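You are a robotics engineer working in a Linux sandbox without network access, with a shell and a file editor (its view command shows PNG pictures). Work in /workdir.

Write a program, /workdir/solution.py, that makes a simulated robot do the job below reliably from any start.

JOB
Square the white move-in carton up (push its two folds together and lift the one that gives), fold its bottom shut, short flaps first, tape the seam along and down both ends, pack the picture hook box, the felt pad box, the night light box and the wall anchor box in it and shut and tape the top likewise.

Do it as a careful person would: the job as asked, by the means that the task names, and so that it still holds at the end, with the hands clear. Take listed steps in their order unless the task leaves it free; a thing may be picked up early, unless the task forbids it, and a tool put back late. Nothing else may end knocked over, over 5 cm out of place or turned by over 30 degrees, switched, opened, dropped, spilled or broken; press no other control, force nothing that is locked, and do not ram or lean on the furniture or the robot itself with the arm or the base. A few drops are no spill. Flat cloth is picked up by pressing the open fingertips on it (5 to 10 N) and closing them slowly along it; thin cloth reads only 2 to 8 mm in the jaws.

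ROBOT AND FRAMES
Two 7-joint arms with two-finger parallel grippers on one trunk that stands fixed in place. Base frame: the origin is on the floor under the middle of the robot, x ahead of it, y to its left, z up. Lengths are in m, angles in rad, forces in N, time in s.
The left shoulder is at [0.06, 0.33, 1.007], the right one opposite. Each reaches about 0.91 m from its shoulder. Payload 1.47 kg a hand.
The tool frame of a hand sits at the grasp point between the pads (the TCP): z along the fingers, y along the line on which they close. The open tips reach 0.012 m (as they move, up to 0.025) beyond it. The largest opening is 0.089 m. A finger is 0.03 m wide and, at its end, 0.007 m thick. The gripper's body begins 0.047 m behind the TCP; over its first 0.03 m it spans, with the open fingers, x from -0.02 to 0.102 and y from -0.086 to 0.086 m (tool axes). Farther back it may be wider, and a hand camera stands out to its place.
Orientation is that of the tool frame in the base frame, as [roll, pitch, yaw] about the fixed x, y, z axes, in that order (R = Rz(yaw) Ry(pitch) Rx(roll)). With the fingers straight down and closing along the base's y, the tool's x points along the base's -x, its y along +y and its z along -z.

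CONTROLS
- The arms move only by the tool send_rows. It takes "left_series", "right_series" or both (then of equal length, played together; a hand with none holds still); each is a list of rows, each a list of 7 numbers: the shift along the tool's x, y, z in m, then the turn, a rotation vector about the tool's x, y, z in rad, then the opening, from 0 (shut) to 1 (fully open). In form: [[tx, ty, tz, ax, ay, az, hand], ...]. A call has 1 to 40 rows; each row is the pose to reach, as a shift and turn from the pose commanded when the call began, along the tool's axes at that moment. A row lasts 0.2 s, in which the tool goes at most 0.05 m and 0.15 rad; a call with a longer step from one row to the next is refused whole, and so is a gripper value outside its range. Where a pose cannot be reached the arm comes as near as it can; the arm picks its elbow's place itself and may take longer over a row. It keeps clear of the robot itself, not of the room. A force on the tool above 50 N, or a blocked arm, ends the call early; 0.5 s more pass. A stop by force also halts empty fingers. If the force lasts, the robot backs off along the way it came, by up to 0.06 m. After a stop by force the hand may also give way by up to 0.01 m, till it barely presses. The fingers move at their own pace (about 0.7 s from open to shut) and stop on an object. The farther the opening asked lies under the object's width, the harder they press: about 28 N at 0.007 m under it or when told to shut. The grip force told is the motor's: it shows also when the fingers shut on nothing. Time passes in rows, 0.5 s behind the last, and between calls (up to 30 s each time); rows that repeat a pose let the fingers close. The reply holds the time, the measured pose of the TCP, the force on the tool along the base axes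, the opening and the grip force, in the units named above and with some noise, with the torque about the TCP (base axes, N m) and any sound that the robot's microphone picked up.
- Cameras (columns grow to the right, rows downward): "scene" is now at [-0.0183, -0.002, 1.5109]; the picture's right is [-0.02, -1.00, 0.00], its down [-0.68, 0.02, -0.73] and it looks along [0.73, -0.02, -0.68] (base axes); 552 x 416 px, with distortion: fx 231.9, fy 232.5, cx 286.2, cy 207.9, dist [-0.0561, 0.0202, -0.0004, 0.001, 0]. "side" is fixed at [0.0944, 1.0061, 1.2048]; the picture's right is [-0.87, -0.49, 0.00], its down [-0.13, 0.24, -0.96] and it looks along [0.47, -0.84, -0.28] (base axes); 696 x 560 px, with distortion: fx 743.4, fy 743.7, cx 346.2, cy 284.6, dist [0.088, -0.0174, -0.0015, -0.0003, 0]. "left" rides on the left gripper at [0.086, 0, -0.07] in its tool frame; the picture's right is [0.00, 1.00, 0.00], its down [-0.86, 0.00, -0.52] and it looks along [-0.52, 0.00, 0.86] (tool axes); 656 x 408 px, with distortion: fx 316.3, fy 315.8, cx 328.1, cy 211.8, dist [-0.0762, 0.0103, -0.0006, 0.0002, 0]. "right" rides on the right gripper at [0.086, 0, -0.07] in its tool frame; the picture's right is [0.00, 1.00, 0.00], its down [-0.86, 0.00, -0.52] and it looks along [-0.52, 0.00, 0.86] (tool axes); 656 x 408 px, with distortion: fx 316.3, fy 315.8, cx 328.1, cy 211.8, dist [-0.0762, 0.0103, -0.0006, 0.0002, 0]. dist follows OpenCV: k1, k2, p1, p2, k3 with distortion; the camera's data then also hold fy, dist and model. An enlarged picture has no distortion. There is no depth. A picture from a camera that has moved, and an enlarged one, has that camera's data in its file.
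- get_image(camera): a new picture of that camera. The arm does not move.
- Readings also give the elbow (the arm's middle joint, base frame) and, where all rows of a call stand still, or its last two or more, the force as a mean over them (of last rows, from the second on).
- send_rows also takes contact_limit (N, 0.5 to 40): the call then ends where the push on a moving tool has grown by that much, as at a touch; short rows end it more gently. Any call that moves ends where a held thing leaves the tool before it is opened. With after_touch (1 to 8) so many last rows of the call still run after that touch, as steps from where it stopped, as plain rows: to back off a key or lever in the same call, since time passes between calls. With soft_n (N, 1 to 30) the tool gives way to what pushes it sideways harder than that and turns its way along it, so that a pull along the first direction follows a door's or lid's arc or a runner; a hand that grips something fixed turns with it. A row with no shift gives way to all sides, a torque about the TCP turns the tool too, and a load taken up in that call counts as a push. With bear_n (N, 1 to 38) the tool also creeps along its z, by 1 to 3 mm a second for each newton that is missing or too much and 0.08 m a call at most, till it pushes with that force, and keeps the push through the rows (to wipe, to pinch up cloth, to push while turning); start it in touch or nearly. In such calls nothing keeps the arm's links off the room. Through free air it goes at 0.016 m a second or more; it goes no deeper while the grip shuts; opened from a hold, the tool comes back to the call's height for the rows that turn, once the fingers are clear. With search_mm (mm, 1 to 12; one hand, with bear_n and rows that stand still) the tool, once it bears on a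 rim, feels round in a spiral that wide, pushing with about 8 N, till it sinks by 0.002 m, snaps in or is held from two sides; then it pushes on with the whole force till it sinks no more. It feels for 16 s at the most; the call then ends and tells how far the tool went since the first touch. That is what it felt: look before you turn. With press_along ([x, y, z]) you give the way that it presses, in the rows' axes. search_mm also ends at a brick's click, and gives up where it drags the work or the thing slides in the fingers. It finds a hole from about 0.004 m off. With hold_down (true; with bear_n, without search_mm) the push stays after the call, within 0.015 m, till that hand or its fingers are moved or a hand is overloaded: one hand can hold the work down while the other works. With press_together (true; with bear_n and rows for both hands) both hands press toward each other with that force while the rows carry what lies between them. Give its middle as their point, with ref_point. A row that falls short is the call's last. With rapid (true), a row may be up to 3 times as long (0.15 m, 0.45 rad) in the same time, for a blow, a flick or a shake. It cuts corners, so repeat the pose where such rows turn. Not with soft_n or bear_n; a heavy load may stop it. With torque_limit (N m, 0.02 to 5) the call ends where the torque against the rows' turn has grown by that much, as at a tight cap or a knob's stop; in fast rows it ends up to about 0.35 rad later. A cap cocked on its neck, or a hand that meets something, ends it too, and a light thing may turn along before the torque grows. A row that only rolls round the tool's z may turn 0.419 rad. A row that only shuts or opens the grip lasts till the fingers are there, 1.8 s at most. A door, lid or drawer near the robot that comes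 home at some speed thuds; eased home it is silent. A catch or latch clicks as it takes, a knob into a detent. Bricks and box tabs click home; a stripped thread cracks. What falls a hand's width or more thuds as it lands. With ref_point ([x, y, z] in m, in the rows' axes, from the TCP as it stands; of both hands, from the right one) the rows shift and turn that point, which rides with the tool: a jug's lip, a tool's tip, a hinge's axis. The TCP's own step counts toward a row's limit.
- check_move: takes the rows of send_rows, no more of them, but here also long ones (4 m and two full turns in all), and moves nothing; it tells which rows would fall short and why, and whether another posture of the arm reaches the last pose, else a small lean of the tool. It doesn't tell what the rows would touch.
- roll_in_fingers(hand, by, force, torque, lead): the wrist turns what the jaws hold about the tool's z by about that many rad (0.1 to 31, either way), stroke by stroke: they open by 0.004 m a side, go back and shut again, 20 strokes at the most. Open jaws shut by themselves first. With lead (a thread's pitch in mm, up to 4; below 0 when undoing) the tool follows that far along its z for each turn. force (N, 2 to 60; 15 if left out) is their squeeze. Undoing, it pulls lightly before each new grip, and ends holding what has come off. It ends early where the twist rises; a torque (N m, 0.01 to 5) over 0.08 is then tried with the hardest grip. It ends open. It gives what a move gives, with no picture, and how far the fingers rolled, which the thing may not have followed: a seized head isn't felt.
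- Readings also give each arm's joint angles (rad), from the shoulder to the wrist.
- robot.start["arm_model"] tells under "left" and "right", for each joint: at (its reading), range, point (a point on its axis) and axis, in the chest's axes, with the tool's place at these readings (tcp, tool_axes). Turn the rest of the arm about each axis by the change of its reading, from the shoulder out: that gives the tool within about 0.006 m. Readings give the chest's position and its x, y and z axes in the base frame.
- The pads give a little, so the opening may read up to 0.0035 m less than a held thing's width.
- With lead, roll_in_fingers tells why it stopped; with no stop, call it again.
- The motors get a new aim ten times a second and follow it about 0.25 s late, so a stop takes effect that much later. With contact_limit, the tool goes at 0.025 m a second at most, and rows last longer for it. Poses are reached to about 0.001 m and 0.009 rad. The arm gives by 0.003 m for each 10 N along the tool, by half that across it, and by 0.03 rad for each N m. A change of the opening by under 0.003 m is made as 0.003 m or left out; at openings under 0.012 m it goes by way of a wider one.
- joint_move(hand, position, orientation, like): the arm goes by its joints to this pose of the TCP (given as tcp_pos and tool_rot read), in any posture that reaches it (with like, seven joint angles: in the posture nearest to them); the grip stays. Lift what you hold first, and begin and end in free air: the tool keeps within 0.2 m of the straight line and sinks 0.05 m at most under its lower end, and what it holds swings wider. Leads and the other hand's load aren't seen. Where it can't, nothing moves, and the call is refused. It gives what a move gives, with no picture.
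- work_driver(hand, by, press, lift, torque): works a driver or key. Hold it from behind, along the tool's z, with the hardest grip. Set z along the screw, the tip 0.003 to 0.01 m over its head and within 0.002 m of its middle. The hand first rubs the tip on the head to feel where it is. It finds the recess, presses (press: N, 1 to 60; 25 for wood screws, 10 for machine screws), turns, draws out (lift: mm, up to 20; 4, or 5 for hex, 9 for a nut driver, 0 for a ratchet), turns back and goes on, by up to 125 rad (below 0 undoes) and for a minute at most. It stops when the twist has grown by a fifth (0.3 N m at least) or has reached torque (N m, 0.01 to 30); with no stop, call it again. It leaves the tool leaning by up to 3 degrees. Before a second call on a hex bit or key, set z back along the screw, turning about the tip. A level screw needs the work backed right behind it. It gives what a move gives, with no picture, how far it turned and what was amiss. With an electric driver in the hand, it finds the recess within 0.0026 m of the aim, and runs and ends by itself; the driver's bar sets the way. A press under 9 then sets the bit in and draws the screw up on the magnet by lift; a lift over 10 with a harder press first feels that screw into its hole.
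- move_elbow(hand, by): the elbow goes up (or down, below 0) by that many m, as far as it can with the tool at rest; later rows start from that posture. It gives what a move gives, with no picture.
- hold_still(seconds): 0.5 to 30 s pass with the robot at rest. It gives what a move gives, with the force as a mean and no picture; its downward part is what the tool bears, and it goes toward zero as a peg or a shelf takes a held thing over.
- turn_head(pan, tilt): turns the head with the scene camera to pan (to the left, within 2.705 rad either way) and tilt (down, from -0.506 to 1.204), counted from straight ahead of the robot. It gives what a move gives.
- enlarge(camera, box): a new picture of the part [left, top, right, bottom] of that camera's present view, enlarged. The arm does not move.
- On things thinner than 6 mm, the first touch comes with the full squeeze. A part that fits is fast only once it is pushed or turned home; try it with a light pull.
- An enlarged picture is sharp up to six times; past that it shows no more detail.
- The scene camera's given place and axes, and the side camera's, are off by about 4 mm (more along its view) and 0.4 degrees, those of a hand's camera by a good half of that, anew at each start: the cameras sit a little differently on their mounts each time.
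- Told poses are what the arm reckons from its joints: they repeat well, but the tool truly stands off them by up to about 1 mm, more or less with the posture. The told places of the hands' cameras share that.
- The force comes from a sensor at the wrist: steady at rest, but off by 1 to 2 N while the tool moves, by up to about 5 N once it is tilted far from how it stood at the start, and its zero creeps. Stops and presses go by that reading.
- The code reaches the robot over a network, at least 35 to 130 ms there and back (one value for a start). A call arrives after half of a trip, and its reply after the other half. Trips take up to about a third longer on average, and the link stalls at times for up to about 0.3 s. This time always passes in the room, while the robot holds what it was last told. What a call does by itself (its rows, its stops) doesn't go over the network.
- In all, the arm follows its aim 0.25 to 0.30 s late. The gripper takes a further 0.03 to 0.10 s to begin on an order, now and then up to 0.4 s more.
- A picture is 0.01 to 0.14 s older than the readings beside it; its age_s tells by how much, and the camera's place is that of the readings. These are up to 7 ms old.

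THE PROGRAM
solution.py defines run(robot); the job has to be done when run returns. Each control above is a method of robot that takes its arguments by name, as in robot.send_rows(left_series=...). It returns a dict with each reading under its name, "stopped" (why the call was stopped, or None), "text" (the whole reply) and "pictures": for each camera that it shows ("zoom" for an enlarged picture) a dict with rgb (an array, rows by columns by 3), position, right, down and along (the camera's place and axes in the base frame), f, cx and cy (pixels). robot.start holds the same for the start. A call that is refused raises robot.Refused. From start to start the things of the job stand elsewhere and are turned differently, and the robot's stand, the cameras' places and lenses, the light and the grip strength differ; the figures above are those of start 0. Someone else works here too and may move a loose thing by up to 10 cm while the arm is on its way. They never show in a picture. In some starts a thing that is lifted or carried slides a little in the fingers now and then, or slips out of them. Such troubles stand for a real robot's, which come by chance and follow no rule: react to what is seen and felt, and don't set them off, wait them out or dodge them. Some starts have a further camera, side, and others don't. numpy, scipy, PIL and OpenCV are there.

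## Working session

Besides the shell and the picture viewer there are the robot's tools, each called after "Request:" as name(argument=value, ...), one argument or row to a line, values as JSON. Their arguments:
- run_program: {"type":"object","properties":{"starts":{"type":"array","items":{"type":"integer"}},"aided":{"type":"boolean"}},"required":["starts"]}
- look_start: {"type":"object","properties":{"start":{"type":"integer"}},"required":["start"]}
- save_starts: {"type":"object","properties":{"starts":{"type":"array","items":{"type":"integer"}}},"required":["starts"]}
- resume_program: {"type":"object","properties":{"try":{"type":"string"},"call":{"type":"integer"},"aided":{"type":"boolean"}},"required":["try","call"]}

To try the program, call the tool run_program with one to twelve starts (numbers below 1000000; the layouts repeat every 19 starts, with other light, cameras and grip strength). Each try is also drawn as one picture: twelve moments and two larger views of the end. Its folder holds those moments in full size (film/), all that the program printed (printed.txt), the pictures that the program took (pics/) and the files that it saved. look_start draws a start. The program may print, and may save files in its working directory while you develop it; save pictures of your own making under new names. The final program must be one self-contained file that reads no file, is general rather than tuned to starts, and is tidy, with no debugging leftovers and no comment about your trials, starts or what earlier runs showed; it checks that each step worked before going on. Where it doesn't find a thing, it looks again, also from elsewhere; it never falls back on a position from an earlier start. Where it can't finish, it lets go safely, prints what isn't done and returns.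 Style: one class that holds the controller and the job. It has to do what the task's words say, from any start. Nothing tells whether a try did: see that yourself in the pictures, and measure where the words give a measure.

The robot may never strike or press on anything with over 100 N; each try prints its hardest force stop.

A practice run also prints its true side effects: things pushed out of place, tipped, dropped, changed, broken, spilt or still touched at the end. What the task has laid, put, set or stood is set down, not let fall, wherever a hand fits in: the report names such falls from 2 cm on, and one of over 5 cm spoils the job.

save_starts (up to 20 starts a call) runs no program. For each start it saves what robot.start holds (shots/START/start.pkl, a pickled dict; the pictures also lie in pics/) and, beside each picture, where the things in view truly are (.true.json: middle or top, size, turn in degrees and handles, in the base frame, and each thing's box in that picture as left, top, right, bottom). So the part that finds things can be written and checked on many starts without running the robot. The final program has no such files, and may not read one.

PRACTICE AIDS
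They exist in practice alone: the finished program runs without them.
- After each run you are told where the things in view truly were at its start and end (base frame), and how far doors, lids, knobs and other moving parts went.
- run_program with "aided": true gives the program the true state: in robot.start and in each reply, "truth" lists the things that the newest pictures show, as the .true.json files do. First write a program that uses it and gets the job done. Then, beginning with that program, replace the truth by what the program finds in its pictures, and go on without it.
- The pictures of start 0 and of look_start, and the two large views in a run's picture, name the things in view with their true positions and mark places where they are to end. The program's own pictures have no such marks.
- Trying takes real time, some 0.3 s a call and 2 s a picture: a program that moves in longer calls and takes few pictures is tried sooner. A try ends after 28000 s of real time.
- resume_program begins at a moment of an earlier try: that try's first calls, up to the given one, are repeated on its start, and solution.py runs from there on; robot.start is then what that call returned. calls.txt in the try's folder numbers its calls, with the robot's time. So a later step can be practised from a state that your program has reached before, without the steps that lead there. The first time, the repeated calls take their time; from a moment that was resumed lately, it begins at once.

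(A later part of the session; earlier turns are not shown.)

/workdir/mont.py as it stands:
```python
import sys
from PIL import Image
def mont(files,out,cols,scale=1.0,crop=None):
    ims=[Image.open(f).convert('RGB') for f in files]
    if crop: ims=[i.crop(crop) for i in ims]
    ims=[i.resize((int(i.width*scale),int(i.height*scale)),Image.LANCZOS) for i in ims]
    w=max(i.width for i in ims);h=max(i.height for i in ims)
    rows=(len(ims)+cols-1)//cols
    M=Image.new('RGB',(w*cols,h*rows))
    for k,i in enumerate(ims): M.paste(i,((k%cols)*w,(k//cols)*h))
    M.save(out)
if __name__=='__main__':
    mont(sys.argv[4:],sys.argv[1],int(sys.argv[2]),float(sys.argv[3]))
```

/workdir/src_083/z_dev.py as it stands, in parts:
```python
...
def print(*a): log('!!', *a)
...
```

```bash
cd /workdir && ls runs | grep ^087; for d in runs/087*; do echo "## $d"; cat $d/printed.txt | tail -5; ls $d/pics/*zoom.png | tail -2; done; ls runs/087_start78
```

```text
087_start78
087_start79
087_start80
087_start81
087_start82
087_start83
087_start84
087_start85
087_start86
087_start87
087_start88
087_start92
## runs/087_start78
Trouble: the gun's roller does not meet the carton
The carton is packed and taped.
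runs/087_start78/pics/610_zoom.png
runs/087_start78/pics/611_zoom.png
## runs/087_start79
The carton is packed and taped.
runs/087_start79/pics/538_zoom.png
runs/087_start79/pics/539_zoom.png
## runs/087_start80
The carton is packed and taped.
runs/087_start80/pics/530_zoom.png
runs/087_start80/pics/531_zoom.png
## runs/087_start81
The carton is packed and taped.
runs/087_start81/pics/541_zoom.png
runs/087_start81/pics/542_zoom.png
## runs/087_start82
The carton is packed and taped.
runs/087_start82/pics/504_zoom.png
runs/087_start82/pics/505_zoom.png
## runs/087_start83
The carton is packed and taped.
runs/087_start83/pics/510_zoom.png
runs/087_start83/pics/511_zoom.png
## runs/087_start84
The carton is packed and taped.
runs/087_start84/pics/528_zoom.png
runs/087_start84/pics/529_zoom.png
## runs/087_start85
Trouble: the tape gun is not to be seen
Trouble: the tape gun is not to be seen
Trouble: the tape gun is not to be seen
Trouble: the tape gun is not to be seen
Not done: shutting and taping the top.
runs/087_start85/pics/692_zoom.png
runs/087_start85/pics/693_zoom.png
## runs/087_start86
The carton is packed and taped.
runs/087_start86/pics/533_zoom.png
runs/087_start86/pics/534_zoom.png
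## runs/087_start87
Trouble: the tape does not lie all along the seam
The carton is packed and taped.
runs/087_start87/pics/628_zoom.png
runs/087_start87/pics/629_zoom.png
## runs/087_start88
The carton is packed and taped.
runs/087_start88/pics/525_zoom.png
runs/087_start88/pics/526_zoom.png
## runs/087_start92
The carton is packed and taped.
runs/087_start92/pics/506_zoom.png
runs/087_start92/pics/507_zoom.png
calls.txt
film
film.png
pics
printed.txt
solution.py
```

```bash
cd /workdir && fs=""; for s in 78 79 80 81 82 83 84 86 87 88 92; do fs="$fs $(ls runs/087_start$s/pics/*zoom.png | tail -1)"; done; echo $fs; python3 mont.py v/a.png 3 0.8 $fs; python3 -c "
from PIL import Image; print(Image.open('/workdir/v/a.png').size)"; ls runs/087_start78/film
```

```text
runs/087_start78/pics/611_zoom.png runs/087_start79/pics/539_zoom.png runs/087_start80/pics/531_zoom.png runs/087_start81/pics/542_zoom.png runs/087_start82/pics/505_zoom.png runs/087_start83/pics/511_zoom.png runs/087_start84/pics/529_zoom.png runs/087_start86/pics/534_zoom.png runs/087_start87/pics/629_zoom.png runs/087_start88/pics/526_zoom.png runs/087_start92/pics/507_zoom.png
(1323, 1332)
00_0s.png
01_26s.png
02_74s.png
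03_131s.png
04_195s.png
05_278s.png
06_389s.png
07_532s.png
08_670s.png
09_802s.png
10_937s.png
11_1101s.png
```

View /workdir/v/a.png

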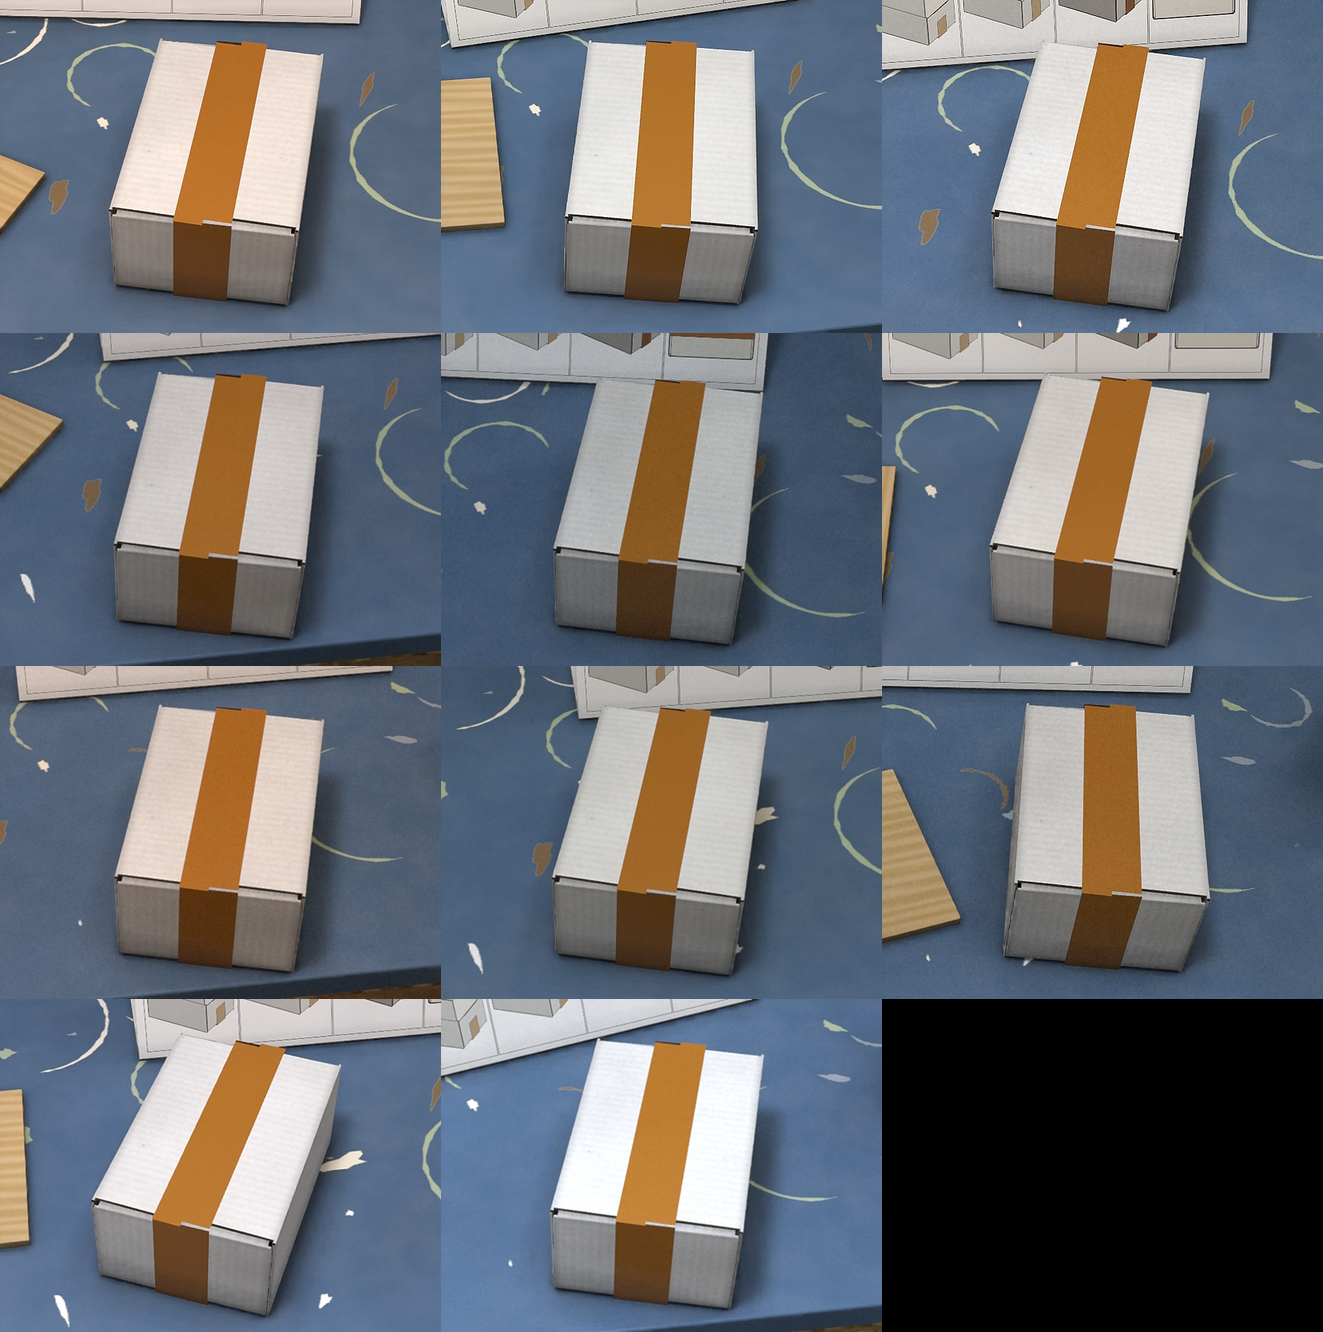

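```bash
cd /workdir && cat src/a_head.py
```

```text
"""Square up a flat carton, tape its bottom, pack four small boxes and tape its top."""
import contextlib
import math
import re
from collections import namedtuple
from functools import partial

import cv2
import numpy as np
from scipy.optimize import least_squares
from scipy.spatial.transform import Rotation

HANDS = ("left", "right")
SIDES = {"left": 1, "right": -1}
UP = np.array([0.0, 0.0, 1.0])
AHEAD = np.array([1.0, 0.0, 0.0])
TABLE = 0.74
LEFT_HALF, RIGHT_HALF = np.array([0.68, 0.14, TABLE]), np.array([0.68, -0.48, TABLE])

# The carton: walls between their creases, card and flaps.
LENGTH, WIDTH, HEIGHT, CARD, FLAP = 0.22, 0.15, 0.102, 0.0035, 0.075
SHORT_HINGE = HEIGHT / 2 - 0.004          # above the walls' middle
SHEAR = 2                                 # degrees by which the creases spring back with the short flaps folded in
FLAT = (LENGTH + WIDTH, HEIGHT + 2 * FLAP)
FLAT_TOP = TABLE + 0.008
ON_FLAPS = TABLE + FLAP + HEIGHT / 2      # height of the walls' middle, bottom up
ON_END = TABLE + (LENGTH + CARD) / 2      # the same, standing on an end
UPRIGHT = TABLE + (HEIGHT + CARD) / 2     # the same, standing on its bottom

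# How its upper flaps may stand: the left, the near, the right and the far one, in degrees inward.
ALL_UP, LONG_UP, SHORT_UP = (0, 0, 0, 0), (0, None, 0, None), (None, 0, None, 0)
FAR_UP, AJAR, SHUT = (None, None, None, 0), (45, None, 45, None), (None,) * 4
SHORT_SPRUNG = ((None, 55, None, 0), (None, 55, None, 55))
SPREAD = {"left": -35, "right": -85}      # beyond where the long flaps rest while the carton is packed

# The boxes in packing order, with the colours of their lids. They go into two stacks across the seam.
Box = namedtuple("Box", "name length width height label stripe")
BOXES = (
    Box("picture hook box", 0.082, 0.052, 0.034, "yellow", "black"),
    Box("felt pad box", 0.084, 0.048, 0.028, "green", "white"),
    Box("night light box", 0.078, 0.056, 0.038, "azure", "yellow"),
    Box("wall anchor box", 0.080, 0.050, 0.033, "red", "white"),
)
BOARD = TABLE + 0.009                     # what they lie on at first
FLOOR = TABLE + 0.009                     # of the upright carton
STACKS = ((0.032, 26), (-0.043, 0))       # near edge along the seam, and the lean that clears the end wall
BOX_PITCH = 20                            # of the fingers, which keeps the camera above the carton's rim

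# The tape gun lying on its side; x runs from the middle of its roll toward its tip.
GUN = namedtuple("Tool", "name")("tape gun")
GUN_GRIP = np.array([-0.083, -0.0255, TABLE + 0.036])
GUN_RIM = np.array([0.106, -0.064, TABLE + 0.001])   # what it leans on when it is tilted
GUN_BUTT = np.array([-0.1885, -0.0255, TABLE + 0.029])
ROLLER = np.array([0.108, -0.0595, TABLE + 0.030])
ROLLER_RADIUS = 0.0125
HUB_RADIUS, ROLL_RADIUS, ROLL_TOP = 0.0365, 0.054, TABLE + 0.055
TAPE_ENDS = {ON_FLAPS: 0.066, UPRIGHT: 0.050}        # how far the roller goes down an end wall
NEAR_LEAN = 63                            # of the gun at the near wall, which it then meets almost end on

OPEN = 0.089
FAST, EASY, SLOW = 0.04, 0.012, 0.004     # metres a row
SHOULDERS = {"left": np.array([0.06, 0.33, 1.007]), "right": np.array([0.06, -0.33, 1.007])}
PARKED = {"left": np.array([0.38, 0.64, 1.08]), "right": np.array([0.38, -0.64, 1.08])}
LEAST_TWIST = {"left": -225.0, "right": -170.0}
HAND_CORNERS = np.array([(x, y * side, z) for side in (-1, 1) for x, y, z in (
    (0.0, 0.09, -0.055), (0.108, 0.02, -0.068), (-0.058, 0.02, -0.122), (-0.038, 0.051, -0.15))])
SIGHT_DOUBT = np.array([0.006] * 3 + [0.007] * 3)    # of the scene camera's place and axes

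MAP_CORNER, MAP_CELL, MAP_SHAPE = np.array([0.25, -0.9]), 0.004, (220, 380)

Pose = namedtuple("Pose", "at axes gap", defaults=(None,))
Place = namedtuple("Place", "x y yaw")
Shape = namedtuple("Shape", "base rise flaps", defaults=((),))


class Trouble(Exception):
    """A step has not worked."""


class OutOfReach(Trouble):
    """An arm has fallen short of its pose."""


def sin(degrees):
    return math.sin(math.radians(degrees))


def cos(degrees):
    return math.cos(math.radians(degrees))


def wrap(degrees, period=360.0):
    return (degrees + period / 2) % period - period / 2


def unit(vector):
    return np.asarray(vector, float) / np.linalg.norm(vector)


def heading(degrees):
    return np.array([cos(degrees), sin(degrees), 0.0])


def bearing(vector):
    return math.degrees(math.atan2(vector[1], vector[0]))


def point(place, along=0.0, across=0.0, z=0.0):
    """A point given in the frame of a thing on the table; z is its height above the floor."""
    c, s = cos(place.yaw), sin(place.yaw)
    return np.array([place.x + along * c - across * s, place.y + along * s + across * c, z])


def between(start, end, share):
    return Place(*(a + (b - a) * share for a, b in zip(start, end)))


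def apart(one, other):
    return math.hypot(one.x - other.x, one.y - other.y)


def frame(z, x):
    """Tool axes with the fingers along z and the camera toward x."""
    z = unit(z)
    x = unit(x - z * (x @ z))
    y = np.array([z[1] * x[2] - z[2] * x[1], z[2] * x[0] - z[0] * x[2], z[0] * x[1] - z[1] * x[0]])
    return np.column_stack([x, y, z])


def leaning(toward, degrees, camera):
    """Tool axes with the fingers down and the wrist leaning toward a direction."""
    return frame(-UP * cos(degrees) - toward * sin(degrees), camera)


def finger_reach(gap):
    """How far the fingertips stand beyond the TCP at this opening."""
    return math.sqrt(0.055 ** 2 - (gap / 2 - 0.009) ** 2) - 0.0298


def tips_at(at, axes, gap=0.0):
    """The pose that has the middle between the fingertips at this point."""
    return Pose(at - axes[:, 2] * finger_reach(gap), axes, gap)


def touching(at, normal, axes, gap=0.0):
    """The pose whose fingertips just touch the face that has this point and normal."""
    depth = 0.014 * abs(axes[:, 0] @ normal) + (gap / 2 + 0.007) * abs(axes[:, 1] @ normal)
    return tips_at(at + normal * depth, axes, gap)


def shifted(pose, by):
    return pose._replace(at=pose.at + by)


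def joined(outer, inner):
    """A pose that is given in the frame of another, in the frame that holds that one."""
    return Pose(outer.at + outer.axes @ inner.at, outer.axes @ inner.axes, inner.gap)


def inverse(pose):
    return Pose(-pose.axes.T @ pose.at, pose.axes.T, pose.gap)


def crosswise(place):
    """The direction across a thing that points away from the robot."""
    return heading(wrap(place.yaw + 90, 180))


def lying_pose(place, z=0.0):
    return Pose(point(place, z=z), frame(UP, heading(place.yaw)))


def swing_twist(axes):
    """Split tool axes into the tilt from straight down and the camera's heading."""
    z = axes[:, 2]
    level = math.hypot(z[0], z[1])
    swing = np.array([z[1], -z[0], 0.0]) * (math.atan2(level, -z[2]) / max(level, 1e-9))
    return swing, bearing(Rotation.from_rotvec(-swing).apply(axes[:, 0]))


def from_swing_twist(swing, twist):
    return Rotation.from_rotvec(swing).as_matrix() @ frame(-UP, heading(twist))


def turn_between(one, other):
    return Rotation.from_matrix(one.T @ other).as_rotvec()


def spare_reach(hand, pose):
    """How far the wrist stays inside the range of its arm, neither stretched nor folded."""
    z = pose.axes[:, 2]
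    offset = pose.at - 0.247 * z - SHOULDERS[hand]
    axial = offset @ z
    span = np.hypot(axial, np.sqrt(np.maximum((offset ** 2).sum(-1) - axial ** 2, 0.0)) - 0.076)
    return np.minimum(0.645 - span, span - 0.125)


def within_reach(hand, pose, spare=0.012):
    """A pose in free air, drawn toward the shoulder as far as the arm needs."""
    back = unit((SHOULDERS[hand] - pose.at) * [1, 1, 0])
    for distance in np.arange(0.0, 0.2, 0.002):
        if spare_reach(hand, shifted(pose, back * distance)) > spare:
            return shifted(pose, back * distance)
    return pose


def spare_room(carton, pose):
    """How far a hand stays from the upright carton and its spread flaps."""
    corners = pose.at + HAND_CORNERS @ pose.axes.T
    along, across = local(carton, corners)
    side = WIDTH / 2 + np.interp(corners[:, 2], [UPRIGHT + HEIGHT / 2, UPRIGHT + HEIGHT / 2 + FLAP], [0.003, 0.035])
    return np.max([abs(along) - LENGTH / 2, abs(across) - side, corners[:, 2] - TABLE - HEIGHT - FLAP], axis=0).min()


def corrected(picture, error):
    """The picture with its camera shifted and turned."""
    turn = Rotation.from_rotvec(error[3:])
    return dict(picture, position=picture["position"] + error[:3],
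                **{key: turn.apply(picture[key]) for key in ("right", "down", "along")})


def project(picture, points):
    """Pixels (column, row) of points in the base frame."""
    offset = np.asarray(points, float) - np.asarray(picture["position"])
    depth = np.maximum(offset @ np.asarray(picture["along"]), 1e-3)
    x = np.clip(offset @ np.asarray(picture["right"]) / depth, -2.0, 2.0)
    y = np.clip(offset @ np.asarray(picture["down"]) / depth, -2.0, 2.0)
    if picture.get("dist") is not None:
        k1, k2, p1, p2, k3 = picture["dist"]
        r = x * x + y * y
        bulge = 1 + r * (k1 + r * (k2 + r * k3))
        x, y = (x * bulge + 2 * p1 * x * y + p2 * (r + 2 * x * x),
                y * bulge + 2 * p2 * x * y + p1 * (r + 2 * y * y))
    return np.stack([picture["cx"] + picture["f"] * x,
                     picture["cy"] + (picture.get("fy") or picture["f"]) * y], -1)


def sight_lines(picture, pixels):
    """The directions in which the camera sees these pixels."""
    lens = np.array([[picture["f"], 0, picture["cx"]],
                     [0, picture.get("fy") or picture["f"], picture["cy"]],
                     [0, 0, 1]])
    level = cv2.undistortPoints(np.float64(pixels)[:, None], lens, np.float64(picture.get("dist", np.zeros(5))))[:, 0]
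    return picture["along"] + level @ np.array([picture["right"], picture["down"]])


def sample(image, pixels, border=cv2.BORDER_REPLICATE):
    pixels = np.atleast_2d(pixels).astype(np.float32)
    grid = pixels if pixels.ndim == 3 else pixels[None]
    values = cv2.remap(image, grid[..., 0], grid[..., 1], cv2.INTER_LINEAR, borderMode=border)
    return values if pixels.ndim == 3 else values[0]


def placed(place, points):
    """Points of a thing's own frame in the base frame."""
    c, s = cos(place.yaw), sin(place.yaw)
    return np.asarray(points) @ np.array([[c, s, 0], [-s, c, 0], [0, 0, 1]]) + [place.x, place.y, 0]


def local(place, points):
    """Points of the base frame along and across a thing."""
    offset = points - point(place)
    return offset @ heading(place.yaw), offset @ heading(place.yaw + 90)


def lattice(xs, ys, z):
    x, y = np.meshgrid(xs, ys, indexing="ij")
    return np.stack([x, y, np.full_like(x, z)], -1)


def patch(back, front, right, left):
    """Points that fill a rectangle in a thing's own frame."""
    along, across = (np.linspace(a, b, 2 + int((b - a) / 0.03)) for a, b in ((back, front), (right, left)))
    return lattice(along, across, 0.0).reshape(-1, 3)


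MAP = lattice(*(MAP_CORNER[i] + MAP_CELL * np.arange(MAP_SHAPE[i]) for i in range(2)), 0.0)


def plan_view(picture, z):
    """The picture as a map of the level plane at height z; black where it is not seen."""
    return sample(picture["rgb"], project(picture, MAP + z * UP), cv2.BORDER_CONSTANT)


def colours(rgb):
    """Masks of the colours that tell the things apart."""
    r, g, b = np.moveaxis(np.log(rgb.astype(np.float32) + 8), -1, 0)
    seen = rgb.max(-1) > 0
    return {
        "blue": (b - r > 0.22) & (b - g > 0.05),
        "azure": (b - r > 0.6) & (b - g > 0.22) & (b > math.log(90)),
        "white": (abs(b - r) < 0.22) & (abs(g - r) < 0.15) & (g > math.log(105)),
        "red": (r - g > 0.6) & (g - b < 0.25),
        "orange": (r - b > 0.75) & (g - b > 0.3) & (r - g > 0.28),
        "yellow": (g - b > 0.6) & (r - g < 0.28),
        "green": (g - r > 0.22) & (g - b > 0.1),
        "black": seen & (rgb.max(-1) < 75),
        "seen": seen,
    }


def best_match(layers, stencil, radius, yaws):
    """Place and score of the best match of a stencil, which gives one weight map a layer."""
    cells = np.arange(-round(radius / MAP_CELL), round(radius / MAP_CELL) + 1) * MAP_CELL
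    x, y = np.meshgrid(cells, cells, indexing="ij")
    best = (-np.inf, None)
    for yaw in yaws:
        weights = stencil(x * cos(yaw) + y * sin(yaw), y * cos(yaw) - x * sin(yaw))
        shares = [cv2.filter2D(layer.astype(np.float32), -1, np.float32(weight / weight.sum()),
                               borderType=cv2.BORDER_CONSTANT) for layer, weight in zip(layers, weights)]
        score = np.prod(np.maximum(shares, 0.0), axis=0) ** (1 / len(layers))
        cell = np.unravel_index(score.argmax(), score.shape)
        if score[cell] > best[0]:
            best = (float(score[cell]), Place(*(MAP_CORNER + MAP_CELL * np.array(cell)), float(yaw)))
    return best[1], best[0]


def outline(corners, closed=True):
    corners = [np.asarray(corner, float) for corner in corners]
    return list(zip(corners, corners[1:] + corners[:1] * closed))


def rectangle(length, width, z):
    return outline([(a * length / 2, b * width / 2, z) for a, b in ((1, 1), (-1, 1), (-1, -1), (1, -1))])


def circle(radius, z):
    return outline([heading(angle) * radius + UP * z for angle in range(0, 360, 15)])


FLAT_EDGES = rectangle(*FLAT, FLAT_TOP)
GUN_EDGES = circle(ROLL_RADIUS, ROLL_TOP) + circle(HUB_RADIUS, ROLL_TOP) + [
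    (np.array([-0.185, side, z]), np.array([-0.065, side, z]))
    for side, z in ((-0.0375, TABLE + 0.04), (-0.0135, TABLE + 0.02))]
GUN_PADS = Pose(GUN_GRIP, frame(heading(90), AHEAD))


def on_gun(pitch):
    """The hand on the gun's handle, in the gun's frame."""
    return Pose(GUN_GRIP, leaning(-AHEAD, pitch, AHEAD), 0.0)


def slipped(hold, along, turn, aside=0.0):
    """A hold on the gun after that has slid along the pads and turned between them (in rad)."""
    pads = joined(GUN_PADS, inverse(lying_pose(Place(along, 0.0, math.degrees(turn)), aside)))
    return joined(pads, joined(inverse(GUN_PADS), hold))


def upright_hold(gun):
    """The most upright hold that is in reach: it leaves the wrist most room at the carton's near wall."""
    holds = [on_gun(pitch) for pitch in range(0, 36, 5)]
    return next((hold for hold in holds if spare_reach("right", joined(lying_pose(gun), hold)) > 0.012), holds[-1])


def block(length, width, height, foot=TABLE):
    return Shape(np.array([corner for corner, _ in rectangle(length, width, foot)]), UP * height)


def tube(angle):
    """The carton on its side with its end walls raised by this angle, in the frame of the flat."""
    fold = np.array([-FLAT[0] / 2, -FLAT[1] / 2, TABLE + CARD / 2])
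    wall = np.array([WIDTH * cos(angle), 0.0, WIDTH * sin(angle) + CARD])
    return Shape(fold + [0 * AHEAD, LENGTH * AHEAD, LENGTH * AHEAD + wall, wall], np.array([0.0, FLAT[1], 0.0]))


def standing(middle, angles, shear=SHEAR):
    """The carton with its walls' middle at this height and those upper flaps that have an angle."""
    base, rise, _ = block(LENGTH + CARD, WIDTH + CARD, middle + HEIGHT / 2 - TABLE)
    base[:, 0] += base[:, 1] * sin(shear if middle == ON_FLAPS else -shear)
    flaps = [(a + 0.005 * unit(b - a), b - 0.005 * unit(b - a),
              FLAP * (UP * cos(angle) - unit((a + b) * [1, 1, 0]) * sin(angle)))
             for (a, b), angle in zip(outline(base + rise), angles) if angle is not None]
    return Shape(base, rise, flaps)


ENDWISE = Shape(block(HEIGHT + FLAP, WIDTH + CARD, 0.0).base - FLAP / 2 * AHEAD, (LENGTH + CARD) * UP)


def seen_edges(picture, place, shape):
    """The edges of those faces of a prism that look toward the camera, and the outlines of its flaps."""
    def keyed(lines):
        return {tuple(np.round(a + b, 4)): (a, b) for a, b in lines}

    base, rise, flaps = shape
    eye = np.array([*local(place, np.asarray(picture["position"])), picture["position"][2]])
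    edges = {}
    for face in [base, base + rise] + [np.array([a, b, b + rise, a + rise]) for a, b in outline(base)]:
        normal = unit(np.cross(face[1] - face[0], face[2] - face[1]))
        normal *= np.sign(normal @ (face.mean(0) - base.mean(0) - rise / 2))
        if normal @ unit(eye - face.mean(0)) > 0.08:
            edges.update(keyed(outline(face)))
    for a, b, flap in flaps:
        edges.pop(*keyed([(a, b)]), None)
        edges.update(keyed(outline([a, a + flap, b + flap, b], closed=False)))
    return list(edges.values())


def fit_edges(picture, edges, guess, shift, turn):
    """Slide and turn a thing's edges onto those in the picture: its place and the share that is seen."""
    points, directions = [], []
    spacing = sum(np.linalg.norm(b - a) for a, b in edges) / 130
    for a, b in edges:
        count = max(1, round(np.linalg.norm(b - a) / spacing))
        points += [a + (b - a) * (i + 0.5) / count for i in range(count)]
        directions += [unit(b - a)] * count
    points, directions = np.array(points), np.array(directions)
    size = np.sqrt((points[:, :2] ** 2).sum(1).mean())
    metres = np.linalg.norm(placed(guess, points.mean(0)) - picture["position"]) / picture["f"]
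    image = np.log(picture["rgb"].astype(np.float32) + 25)

    def contrast(view, place, offsets, across):
        pixels = project(picture, placed(place, points)[None] + offsets[:, None])
        tangent = project(picture, placed(place, points + 0.001 * directions)) - project(picture, placed(place, points))
        normal = tangent[:, ::-1] * [1, -1] * across / (np.linalg.norm(tangent, axis=1, keepdims=True) + 1e-9)
        jump = np.linalg.norm(sample(view, pixels + normal) - sample(view, pixels - normal), axis=-1)
        return jump / (jump + 0.25)

    step = max(min(shift / 5, size / 22), 0.8 * metres)
    leads = [guess]
    while True:
        across = max(1.2, step / metres)
        view = cv2.GaussianBlur(image, (0, 0), 0.6 * across)
        span = np.arange(-round(shift / step), round(shift / step) + 1) * step
        offsets = lattice(span, span, 0.0).reshape(-1, 3)
        yaw_step = math.degrees(step / size)
        found = []
        for lead in leads:
            trials = []
            for k in range(-round(turn / yaw_step), round(turn / yaw_step) + 1):
                trial = lead._replace(yaw=lead.yaw + k * yaw_step)
                scores = contrast(view, trial, offsets, across).mean(1)
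                trials += [(scores[i], Place(trial.x + offsets[i, 0], trial.y + offsets[i, 1], trial.yaw))
                           for i in np.argsort(scores)[-12:]]
            found += trials
        leads = []
        for _, place in sorted(found, reverse=True):
            if len(leads) < 4 and all(apart(place, other) + size * abs(math.radians(place.yaw - other.yaw))
                                      > 2.5 * step for other in leads):
                leads.append(place)
        if step < 0.6 * metres:
            seen = contrast(view, leads[0], np.zeros((1, 3)), 1.5) > 0.25
            return leads[0], float(seen.mean())
        shift, turn, step = step, yaw_step * (turn > 0), step / 2
```

```bash
cd /workdir && cat src/b_ctrl.py; cat src/e_run.py
```

```text
class CartonJob:
    """The two arms, the cameras and the steps of the job."""

    def __init__(self, robot):
        self.robot = robot
        self.reply = robot.start
        self.aim = {hand: self.pose(hand) for hand in HANDS}
        self.zero = {hand: np.zeros(3) for hand in HANDS}
        self.held = {hand: None for hand in HANDS}
        self.sounds = ""
        self.sight_error, self.sightings = np.zeros(6), []
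        self.overview = self.clearance = self.table_edge = None
        self.carton = self.shape = self.flaps = self.bottom_near = self.taping_spot = None
        self.gun = self.gun_home = self.first_slip = None
        self.middle, self.top_folded = ON_FLAPS, False
        self.gun_hold = self.first_hold = self.box_grip = self.last_box = None

    # Moving the arms

    def call(self, control, **arguments):
        reply = getattr(self.robot, control)(**arguments)
        if "left_tcp_pos" in reply:
            self.reply = reply
        self.sounds += " ".join(line for line in reply["text"].splitlines() if line.startswith("heard"))
        return reply

    def pose(self, hand):
        axes = Rotation.from_euler("xyz", self.reply[f"{hand}_tool_rot"]).as_matrix()
        return Pose(np.array(self.reply[f"{hand}_tcp_pos"]), axes, self.reply[f"{hand}_width"])

    def tare(self, *hands):
        for hand in hands:
            self.zero[hand] = np.array(self.reply[f"{hand}_ft_force"])

    def force(self, hand):
        """The force that the hand exerts, counted from its last taring."""
        return self.zero[hand] - self.reply[f"{hand}_ft_force"]

    def wait(self, seconds):
        self.call("hold_still", seconds=seconds)

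    def rows(self, paths, speed, turn):
        """Cut the hands' paths into rows that are played together."""
        rows, last = [], {hand: self.aim[hand] for hand in paths}
        for poses in zip(*paths.values()):
            goal = {hand: pose._replace(gap=last[hand].gap) if pose.gap is None else pose
                    for hand, pose in zip(paths, poses)}
            turns = {hand: turn_between(last[hand].axes, goal[hand].axes) for hand in paths}
            count = math.ceil(max(max(np.linalg.norm(goal[hand].at - last[hand].at) / speed,
                                      np.linalg.norm(turns[hand]) / turn, 1.0) for hand in paths))
            for share in np.arange(1, count + 1) / count:
                rows.append({hand: Pose(last[hand].at + (goal[hand].at - last[hand].at) * share,
                                        last[hand].axes @ Rotation.from_rotvec(turns[hand] * share).as_matrix(),
                                        goal[hand].gap) for hand in paths})
            last = goal
        return rows

    def send(self, rows, **options):
        """One call of send_rows; returns why it ended early, if it did."""
        series = {}
        for hand in rows[0]:
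            start = self.aim[hand]
            series[f"{hand}_series"] = [
                [*map(float, start.axes.T @ (row[hand].at - start.at)),
                 *map(float, turn_between(start.axes, row[hand].axes)),
                 float(np.clip(row[hand].gap / OPEN, 0.0, 1.0))] for row in rows]
        reply = self.call("send_rows", **series, **options)
        self.aim.update(rows[-1])
        reason = reply["stopped"] or next((line for line in reply["text"].splitlines() if "out of reach" in line), None)
        if reason:
            for hand in HANDS if reply["stopped"] else rows[0]:
                self.aim[hand] = self.pose(hand)._replace(gap=self.aim[hand].gap)
        for hand in HANDS:
            self.check_grip(hand)
        return reason

    def check_grip(self, hand):
        """See that a hand still has what it holds; where the grip has gone slack, the fingers get time to catch it."""
        def slack():
            return self.pose(hand).gap < 0.005 or self.reply[f"{hand}_finger_force"] < 2.0

        thing = self.held[hand]
        if thing and slack():
            self.wait(2)
            if slack():
                self.held[hand] = None
            raise Trouble(f"the {thing.name} has slipped in the {hand} hand")

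    def move(self, paths, speed=FAST, turn=0.12):
        """Take each hand of paths through its poses, all in step."""
        rows, shortfalls = self.rows(paths, speed, turn), 0
        while rows:
            batch = rows[:min(40, int(2.8 / turn))]
            reason = self.send(batch)
            if not reason:
                rows = rows[len(batch):]
                continue
            done = int(re.search(r"row (\d+)", reason + " row 1").group(1))
            if "out of reach" in reason:
                shortfalls += 1
                if shortfalls > 8 or any(np.linalg.norm(self.aim[hand].at - goal.at) > 0.012
                                         or np.linalg.norm(turn_between(self.aim[hand].axes, goal.axes)) > 0.06
                                         for hand, goal in batch[done - 1].items()):
                    raise OutOfReach(reason)
            elif "left the tool" in reason:
                done = min(done, len(rows) - 1)
            else:
                raise Trouble(reason)
            rows = self.rows({hand: [row[hand] for row in rows[done:]] for hand in paths}, speed * 1.01, turn * 1.01)

    def go(self, hand, *poses, speed=FAST, turn=0.12):
        self.move({hand: poses}, speed, turn)

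    def nudge(self, hand, by, speed=EASY):
        self.go(hand, shifted(self.aim[hand], by), speed=speed)

    def grip(self, hand, gap):
        """Open or shut the jaws where they are; returns the opening reached."""
        self.go(hand, self.aim[hand]._replace(gap=gap))
        return self.pose(hand).gap

    def touch(self, hand, by, newtons=2.0):
        """Move until the hand meets something; returns whether it did."""
        rows = self.rows({hand: [shifted(self.aim[hand], by)]}, 0.002, 0.1)[:40]
        return bool(self.send(rows, contact_limit=newtons))

    def press(self, hand, direction, newtons, limit, give=0.0008):
        """Push on by short steps, which leave the other hand's hold alone; returns whether the force is reached."""
        gone = step = 0.0
        for _ in range(20):
            missing = newtons - self.force(hand) @ direction
            if abs(missing) < 0.2 * newtons:
                return True
            if missing * step < 0:
                give /= 2
            step = float(np.clip(missing * give, -0.006, 0.006))
            gone += step
            if gone > limit:
                break
            self.nudge(hand, direction * step, SLOW)
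        return False

    def hold_down(self, hand, newtons, give=0.0008, limit=0.022):
        if not self.press(hand, -UP, newtons, limit, give):
            raise Trouble(f"the {hand} hand finds nothing firm to press on")

    def way(self, hand, goal, height):
        """A way through free air, no lower than height, that keeps the wrist within its turn."""
        start = self.aim[hand]
        (swing, twist), (goal_swing, goal_twist) = swing_twist(start.axes), swing_twist(goal.axes)
        wound = bearing(start.at - SHOULDERS[hand]) + SIDES[hand] * math.degrees(self.reply[f"{hand}_joint angles"][6])
        twist = wound + wrap(twist - wound)
        goal_twist = LEAST_TWIST[hand] + (goal_twist - LEAST_TWIST[hand]) % 360
        begin, end = (pose.at + UP * max(0.0, height - pose.at[2]) for pose in (start, goal))
        poses = [within_reach(hand, Pose(begin + (end - begin) * share,
                                         from_swing_twist(swing + (goal_swing - swing) * share,
                                                          twist + (goal_twist - twist) * share), goal.gap))
                 for share in np.linspace(0, 1, 7)]
        return [poses[0]._replace(gap=start.gap)] + poses[1:] + [within_reach(hand, goal)]

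    def travel(self, goals, height):
        """Take hands through free air to their goals; an arm that gets stuck goes by its joints."""
        try:
            self.move({hand: self.way(hand, goal, height) for hand, goal in goals.items()})
        except OutOfReach:
            for hand, goal in goals.items():
                self.swing(hand, self.way(hand, goal, height)[-2])
                self.go(hand, *self.way(hand, goal, height)[-2:])
        for hand in goals:      # A row that falls short under load leaves the robot with another aim than is noted.
            if not self.held[hand] and np.linalg.norm(self.pose(hand).at - self.aim[hand].at) > 0.003:
                goal, self.aim[hand] = self.aim[hand], self.pose(hand)._replace(gap=self.aim[hand].gap)
                self.go(hand, goal)

    def swing(self, hand, pose):
        """Go to a pose by the joints, into the posture with the elbow up and the wrist unwound."""
        azimuth = bearing(pose.at - SHOULDERS[hand])
        twist = wrap(swing_twist(pose.axes)[1] - azimuth)
        like = [-SIDES[hand] * math.radians(azimuth), 0.1, 0.0, 1.7, 0.0, 1.4, SIDES[hand] * math.radians(twist)]
        try:
            self.call("joint_move", hand=hand, position=pose.at.tolist(), like=like,
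                      orientation=Rotation.from_matrix(pose.axes).as_euler("xyz").tolist())
        except self.robot.Refused as refusal:
            raise OutOfReach(f"the {hand} arm finds no way: {refusal}") from refusal
        self.aim[hand] = self.pose(hand)._replace(gap=self.aim[hand].gap)

    def parked(self, hand):
        return np.linalg.norm(self.aim[hand].at - PARKED[hand]) < 0.01

    def park(self, *hands, height=1.06):
        """Take hands out of the view, and undo the twist that the arms gather on their ways."""
        goals = {hand: Pose(PARKED[hand], frame(-UP, AHEAD)) for hand in hands if not self.parked(hand)}
        if goals:
            self.travel(goals, height)
        for hand, goal in goals.items():
            if max(abs(self.reply[f"{hand}_joint angles"][joint]) for joint in (2, 4)) > 0.35:
                with contextlib.suppress(OutOfReach):
                    self.swing(hand, goal)

    # The whole job

    def withdraw(self):
        """Put down what the hands hold, let go of the carton and park."""
        def rise(hand):
            if self.held[hand]:
                raised = shifted(self.aim[hand], max(0.0, self.middle + 0.25 - self.aim[hand].at[2]) * UP)
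                self.go(hand, within_reach(hand, raised), speed=0.02)

        def put_down(hand):
            if self.held[hand] == GUN:
                self.put_gun_back()
            elif self.held[hand]:
                self.put_aside(hand)

        def let_go(hand):
            if not self.held[hand] and not self.parked(hand):
                self.grip(hand, min(OPEN, self.pose(hand).gap + 0.015))
                self.go(hand, within_reach(hand, shifted(self.aim[hand], 0.06 * UP)), speed=EASY)

        def leave(hand):
            if not self.held[hand]:
                self.park(hand)

        for action in (rise, put_down, let_go, leave) * 2:
            for hand in HANDS[::-1]:
                with contextlib.suppress(Trouble, self.robot.Refused):
                    action(hand)

    def attempt(self, step):
        """Do a step; if it fails, let go and begin it anew from what is then seen."""
        for tries_left in range(5, -1, -1):
            try:
                return step()
            except (Trouble, self.robot.Refused) as trouble:
                print(f"Trouble: {trouble}")
                self.withdraw()
                if not tries_left or any(self.held.values()):
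                    raise

    def stages(self):
        return [("squaring the carton up", [self.survey, self.square_up]),
                ("standing it bottom up", [self.stand_up, self.swing_round]),
                ("folding the bottom's short flaps", [self.fold_short_flaps, self.crease_short_flaps]),
                ("shutting and taping the bottom", [self.seal]),
                ("turning the carton upright", [self.turn_upright, self.spread_long_flaps]),
                *((f"packing the {box.name}", [partial(self.pack, box)]) for box in BOXES),
                ("shutting and taping the top", [self.seal])]

    def do_job(self):
        stages = self.stages()
        for index, (_, steps) in enumerate(stages):
            try:
                for step in steps:
                    self.attempt(step)
            except (Trouble, self.robot.Refused):
                print("Not done: " + "; ".join(name for name, _ in stages[index:]) + ".")
                return
        print("The carton is packed and taped.")


def run(robot):
    CartonJob(robot).do_job()
```

```bash
cd /workdir && grep -n "    def " src/c_see.py src/d_job.py
```

```text
src/c_see.py:4:    def picture(self, control, **arguments):
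src/c_see.py:8:    def correct_sight(self, seen, true):
src/c_see.py:10:        def misfit(error):
src/c_see.py:19:    def look_around(self):
src/c_see.py:23:    def look_at(self, spot, radius):
src/c_see.py:31:    def views(self, hand, spot):
src/c_see.py:43:    def find_flat(self):
src/c_see.py:45:        def stencil(along, across):
src/c_see.py:68:    def fit_flat(self, guess):
src/c_see.py:74:    def look_at_shape(self, place, shape, margin):
src/c_see.py:78:    def find_shape(self, shapes):
src/c_see.py:94:    def glimpse(self, shape, shift, turn):
src/c_see.py:100:    def stays_put(self):
src/c_see.py:104:    def find_tube(self):
src/c_see.py:108:    def find_carton(self, middle, *flaps, shears=(SHEAR,)):
src/c_see.py:114:    def find_open_tube(self):
src/c_see.py:117:    def find_box(self, box):
src/c_see.py:119:        def stencil(along, across):
src/c_see.py:124:        def match(picture):
src/c_see.py:142:    def fit_box(picture, box, guess, shift):
src/c_see.py:147:    def find_gun(self):
src/c_see.py:149:        def stencil(along, across):
src/c_see.py:162:    def fit_gun(self, guess):
src/c_see.py:166:    def find_slip(self):
src/c_see.py:168:        def misfit(slip):
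src/c_see.py:187:    def check_hold(self):
src/c_see.py:193:    def map_table(self, flat=None):
src/c_see.py:212:    def room(self, points):
src/c_see.py:216:    def best_spot(self, wish, yaws, zones, foot, poses, swept=None, butt=None):
src/d_job.py:4:    def survey(self):
src/d_job.py:13:    def calibrate(self, flat):
src/d_job.py:25:    def hover(self, stances, height, find):
src/d_job.py:40:    def squaring_hands(flat):
src/d_job.py:45:    def stopping(flat, angle, squeeze):
src/d_job.py:54:    def lifting(flat, angle, squeeze):
src/d_job.py:65:    def dragging(flat, height):
src/d_job.py:68:    def flat_spot(self, flat):
src/d_job.py:76:        def poses(place):
src/d_job.py:84:    def make_room(self):
src/d_job.py:105:    def square_up(self):
src/d_job.py:118:    def lift_fold(self, flat, start):
src/d_job.py:135:        def play(steps, speed):
src/d_job.py:164:    def lying(flat, angle=90):
src/d_job.py:169:    def clamp(place, span, z, pitch, squeeze=0.0):
src/d_job.py:178:    def roll(self, find, end, span, heights, pitches):
src/d_job.py:180:        def play(steps, speed):
src/d_job.py:184:        def clamped():
src/d_job.py:206:    def taping_needs(self, place, middle):
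src/d_job.py:214:    def work_spot(self, middle):
src/d_job.py:219:        def needs(place):
src/d_job.py:240:    def pinching(hand, place, middle, depth, gap, angle=0.0):
src/d_job.py:247:    def stand_up(self):
src/d_job.py:249:        def find():
src/d_job.py:253:        def poses(place):
src/d_job.py:264:    def swing_round(self):
src/d_job.py:266:        def pinching(place, depth, gap):
src/d_job.py:285:    def turn_upright(self):
src/d_job.py:287:        def find():
src/d_job.py:300:    def on_flap(hinge, outward, angle, radius, off, axes, side=1):
src/d_job.py:306:    def folding_short(self, hand, place, middle, angle, radius=0.05, off=0.0):
src/d_job.py:315:    def folding_long(self, hand, place, middle, angle, radius=0.05, off=0.0, along=0.0):
src/d_job.py:322:    def beside_long(self, hand, place, middle, height=0.0):
src/d_job.py:328:    def holding_short(place, along, z, gap=OPEN):
src/d_job.py:334:    def holding_seam(place, z):
src/d_job.py:340:    def holding_strip(place, z):
src/d_job.py:344:    def fold_short_flaps(self):
src/d_job.py:346:        def poses(hand, *steps):
src/d_job.py:361:    def dwell(self, hand, seconds):
src/d_job.py:367:    def crease_short_flaps(self):
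src/d_job.py:369:        def play(steps, speed):
src/d_job.py:380:    def pin_short_flaps(self):
src/d_job.py:382:        def near(place, angle, radius=0.046, off=0.0):
src/d_job.py:388:        def far(angle, radius=0.064, off=0.0):
src/d_job.py:422:    def fold_long_flap(self, hand, along):
src/d_job.py:423:        def poses(*angles):
src/d_job.py:435:    def fold_long_flaps(self):
src/d_job.py:465:    def spread_long_flaps(self):
src/d_job.py:467:        def pinch(depth, gap, angle=0.0):
src/d_job.py:470:        def push(angle, radius=0.052, off=0.0):
src/d_job.py:494:    def box_hold(box, turn=0, pitch=BOX_PITCH):
src/d_job.py:499:    def packing(self, place, box, height, lean=None):
src/d_job.py:508:    def choose_hold(self, box, place):
src/d_job.py:510:        def spare(choice):
src/d_job.py:521:    def take_box(self, box):
src/d_job.py:529:            def above(height):
src/d_job.py:549:    def set_down(self, hand, pose):
src/d_job.py:559:    def put_aside(self, hand):
src/d_job.py:561:        def poses(place):
src/d_job.py:574:    def pack(self, box):
src/d_job.py:597:    def lies_inside(self, box):
src/d_job.py:608:    def gripping_gun(self, gun, height, gap, tilt=0.0, pitch=0.0):
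src/d_job.py:613:    def taping(self, place, along, z, lean):
src/d_job.py:618:    def take_gun(self):
src/d_job.py:639:    def gun_way(self, place, along, height):
src/d_job.py:652:    def put_gun_back(self):
src/d_job.py:663:    def lay_tape(self):
src/d_job.py:672:        def roll(*steps):
src/d_job.py:675:        def bear(direction, give, least=5.5):
src/d_job.py:686:        def listen(stretch):
src/d_job.py:691:        def carry(*poses):
src/d_job.py:743:    def check_tape(self):
src/d_job.py:753:    def bring_in_reach(self):
src/d_job.py:764:    def seal(self):
```

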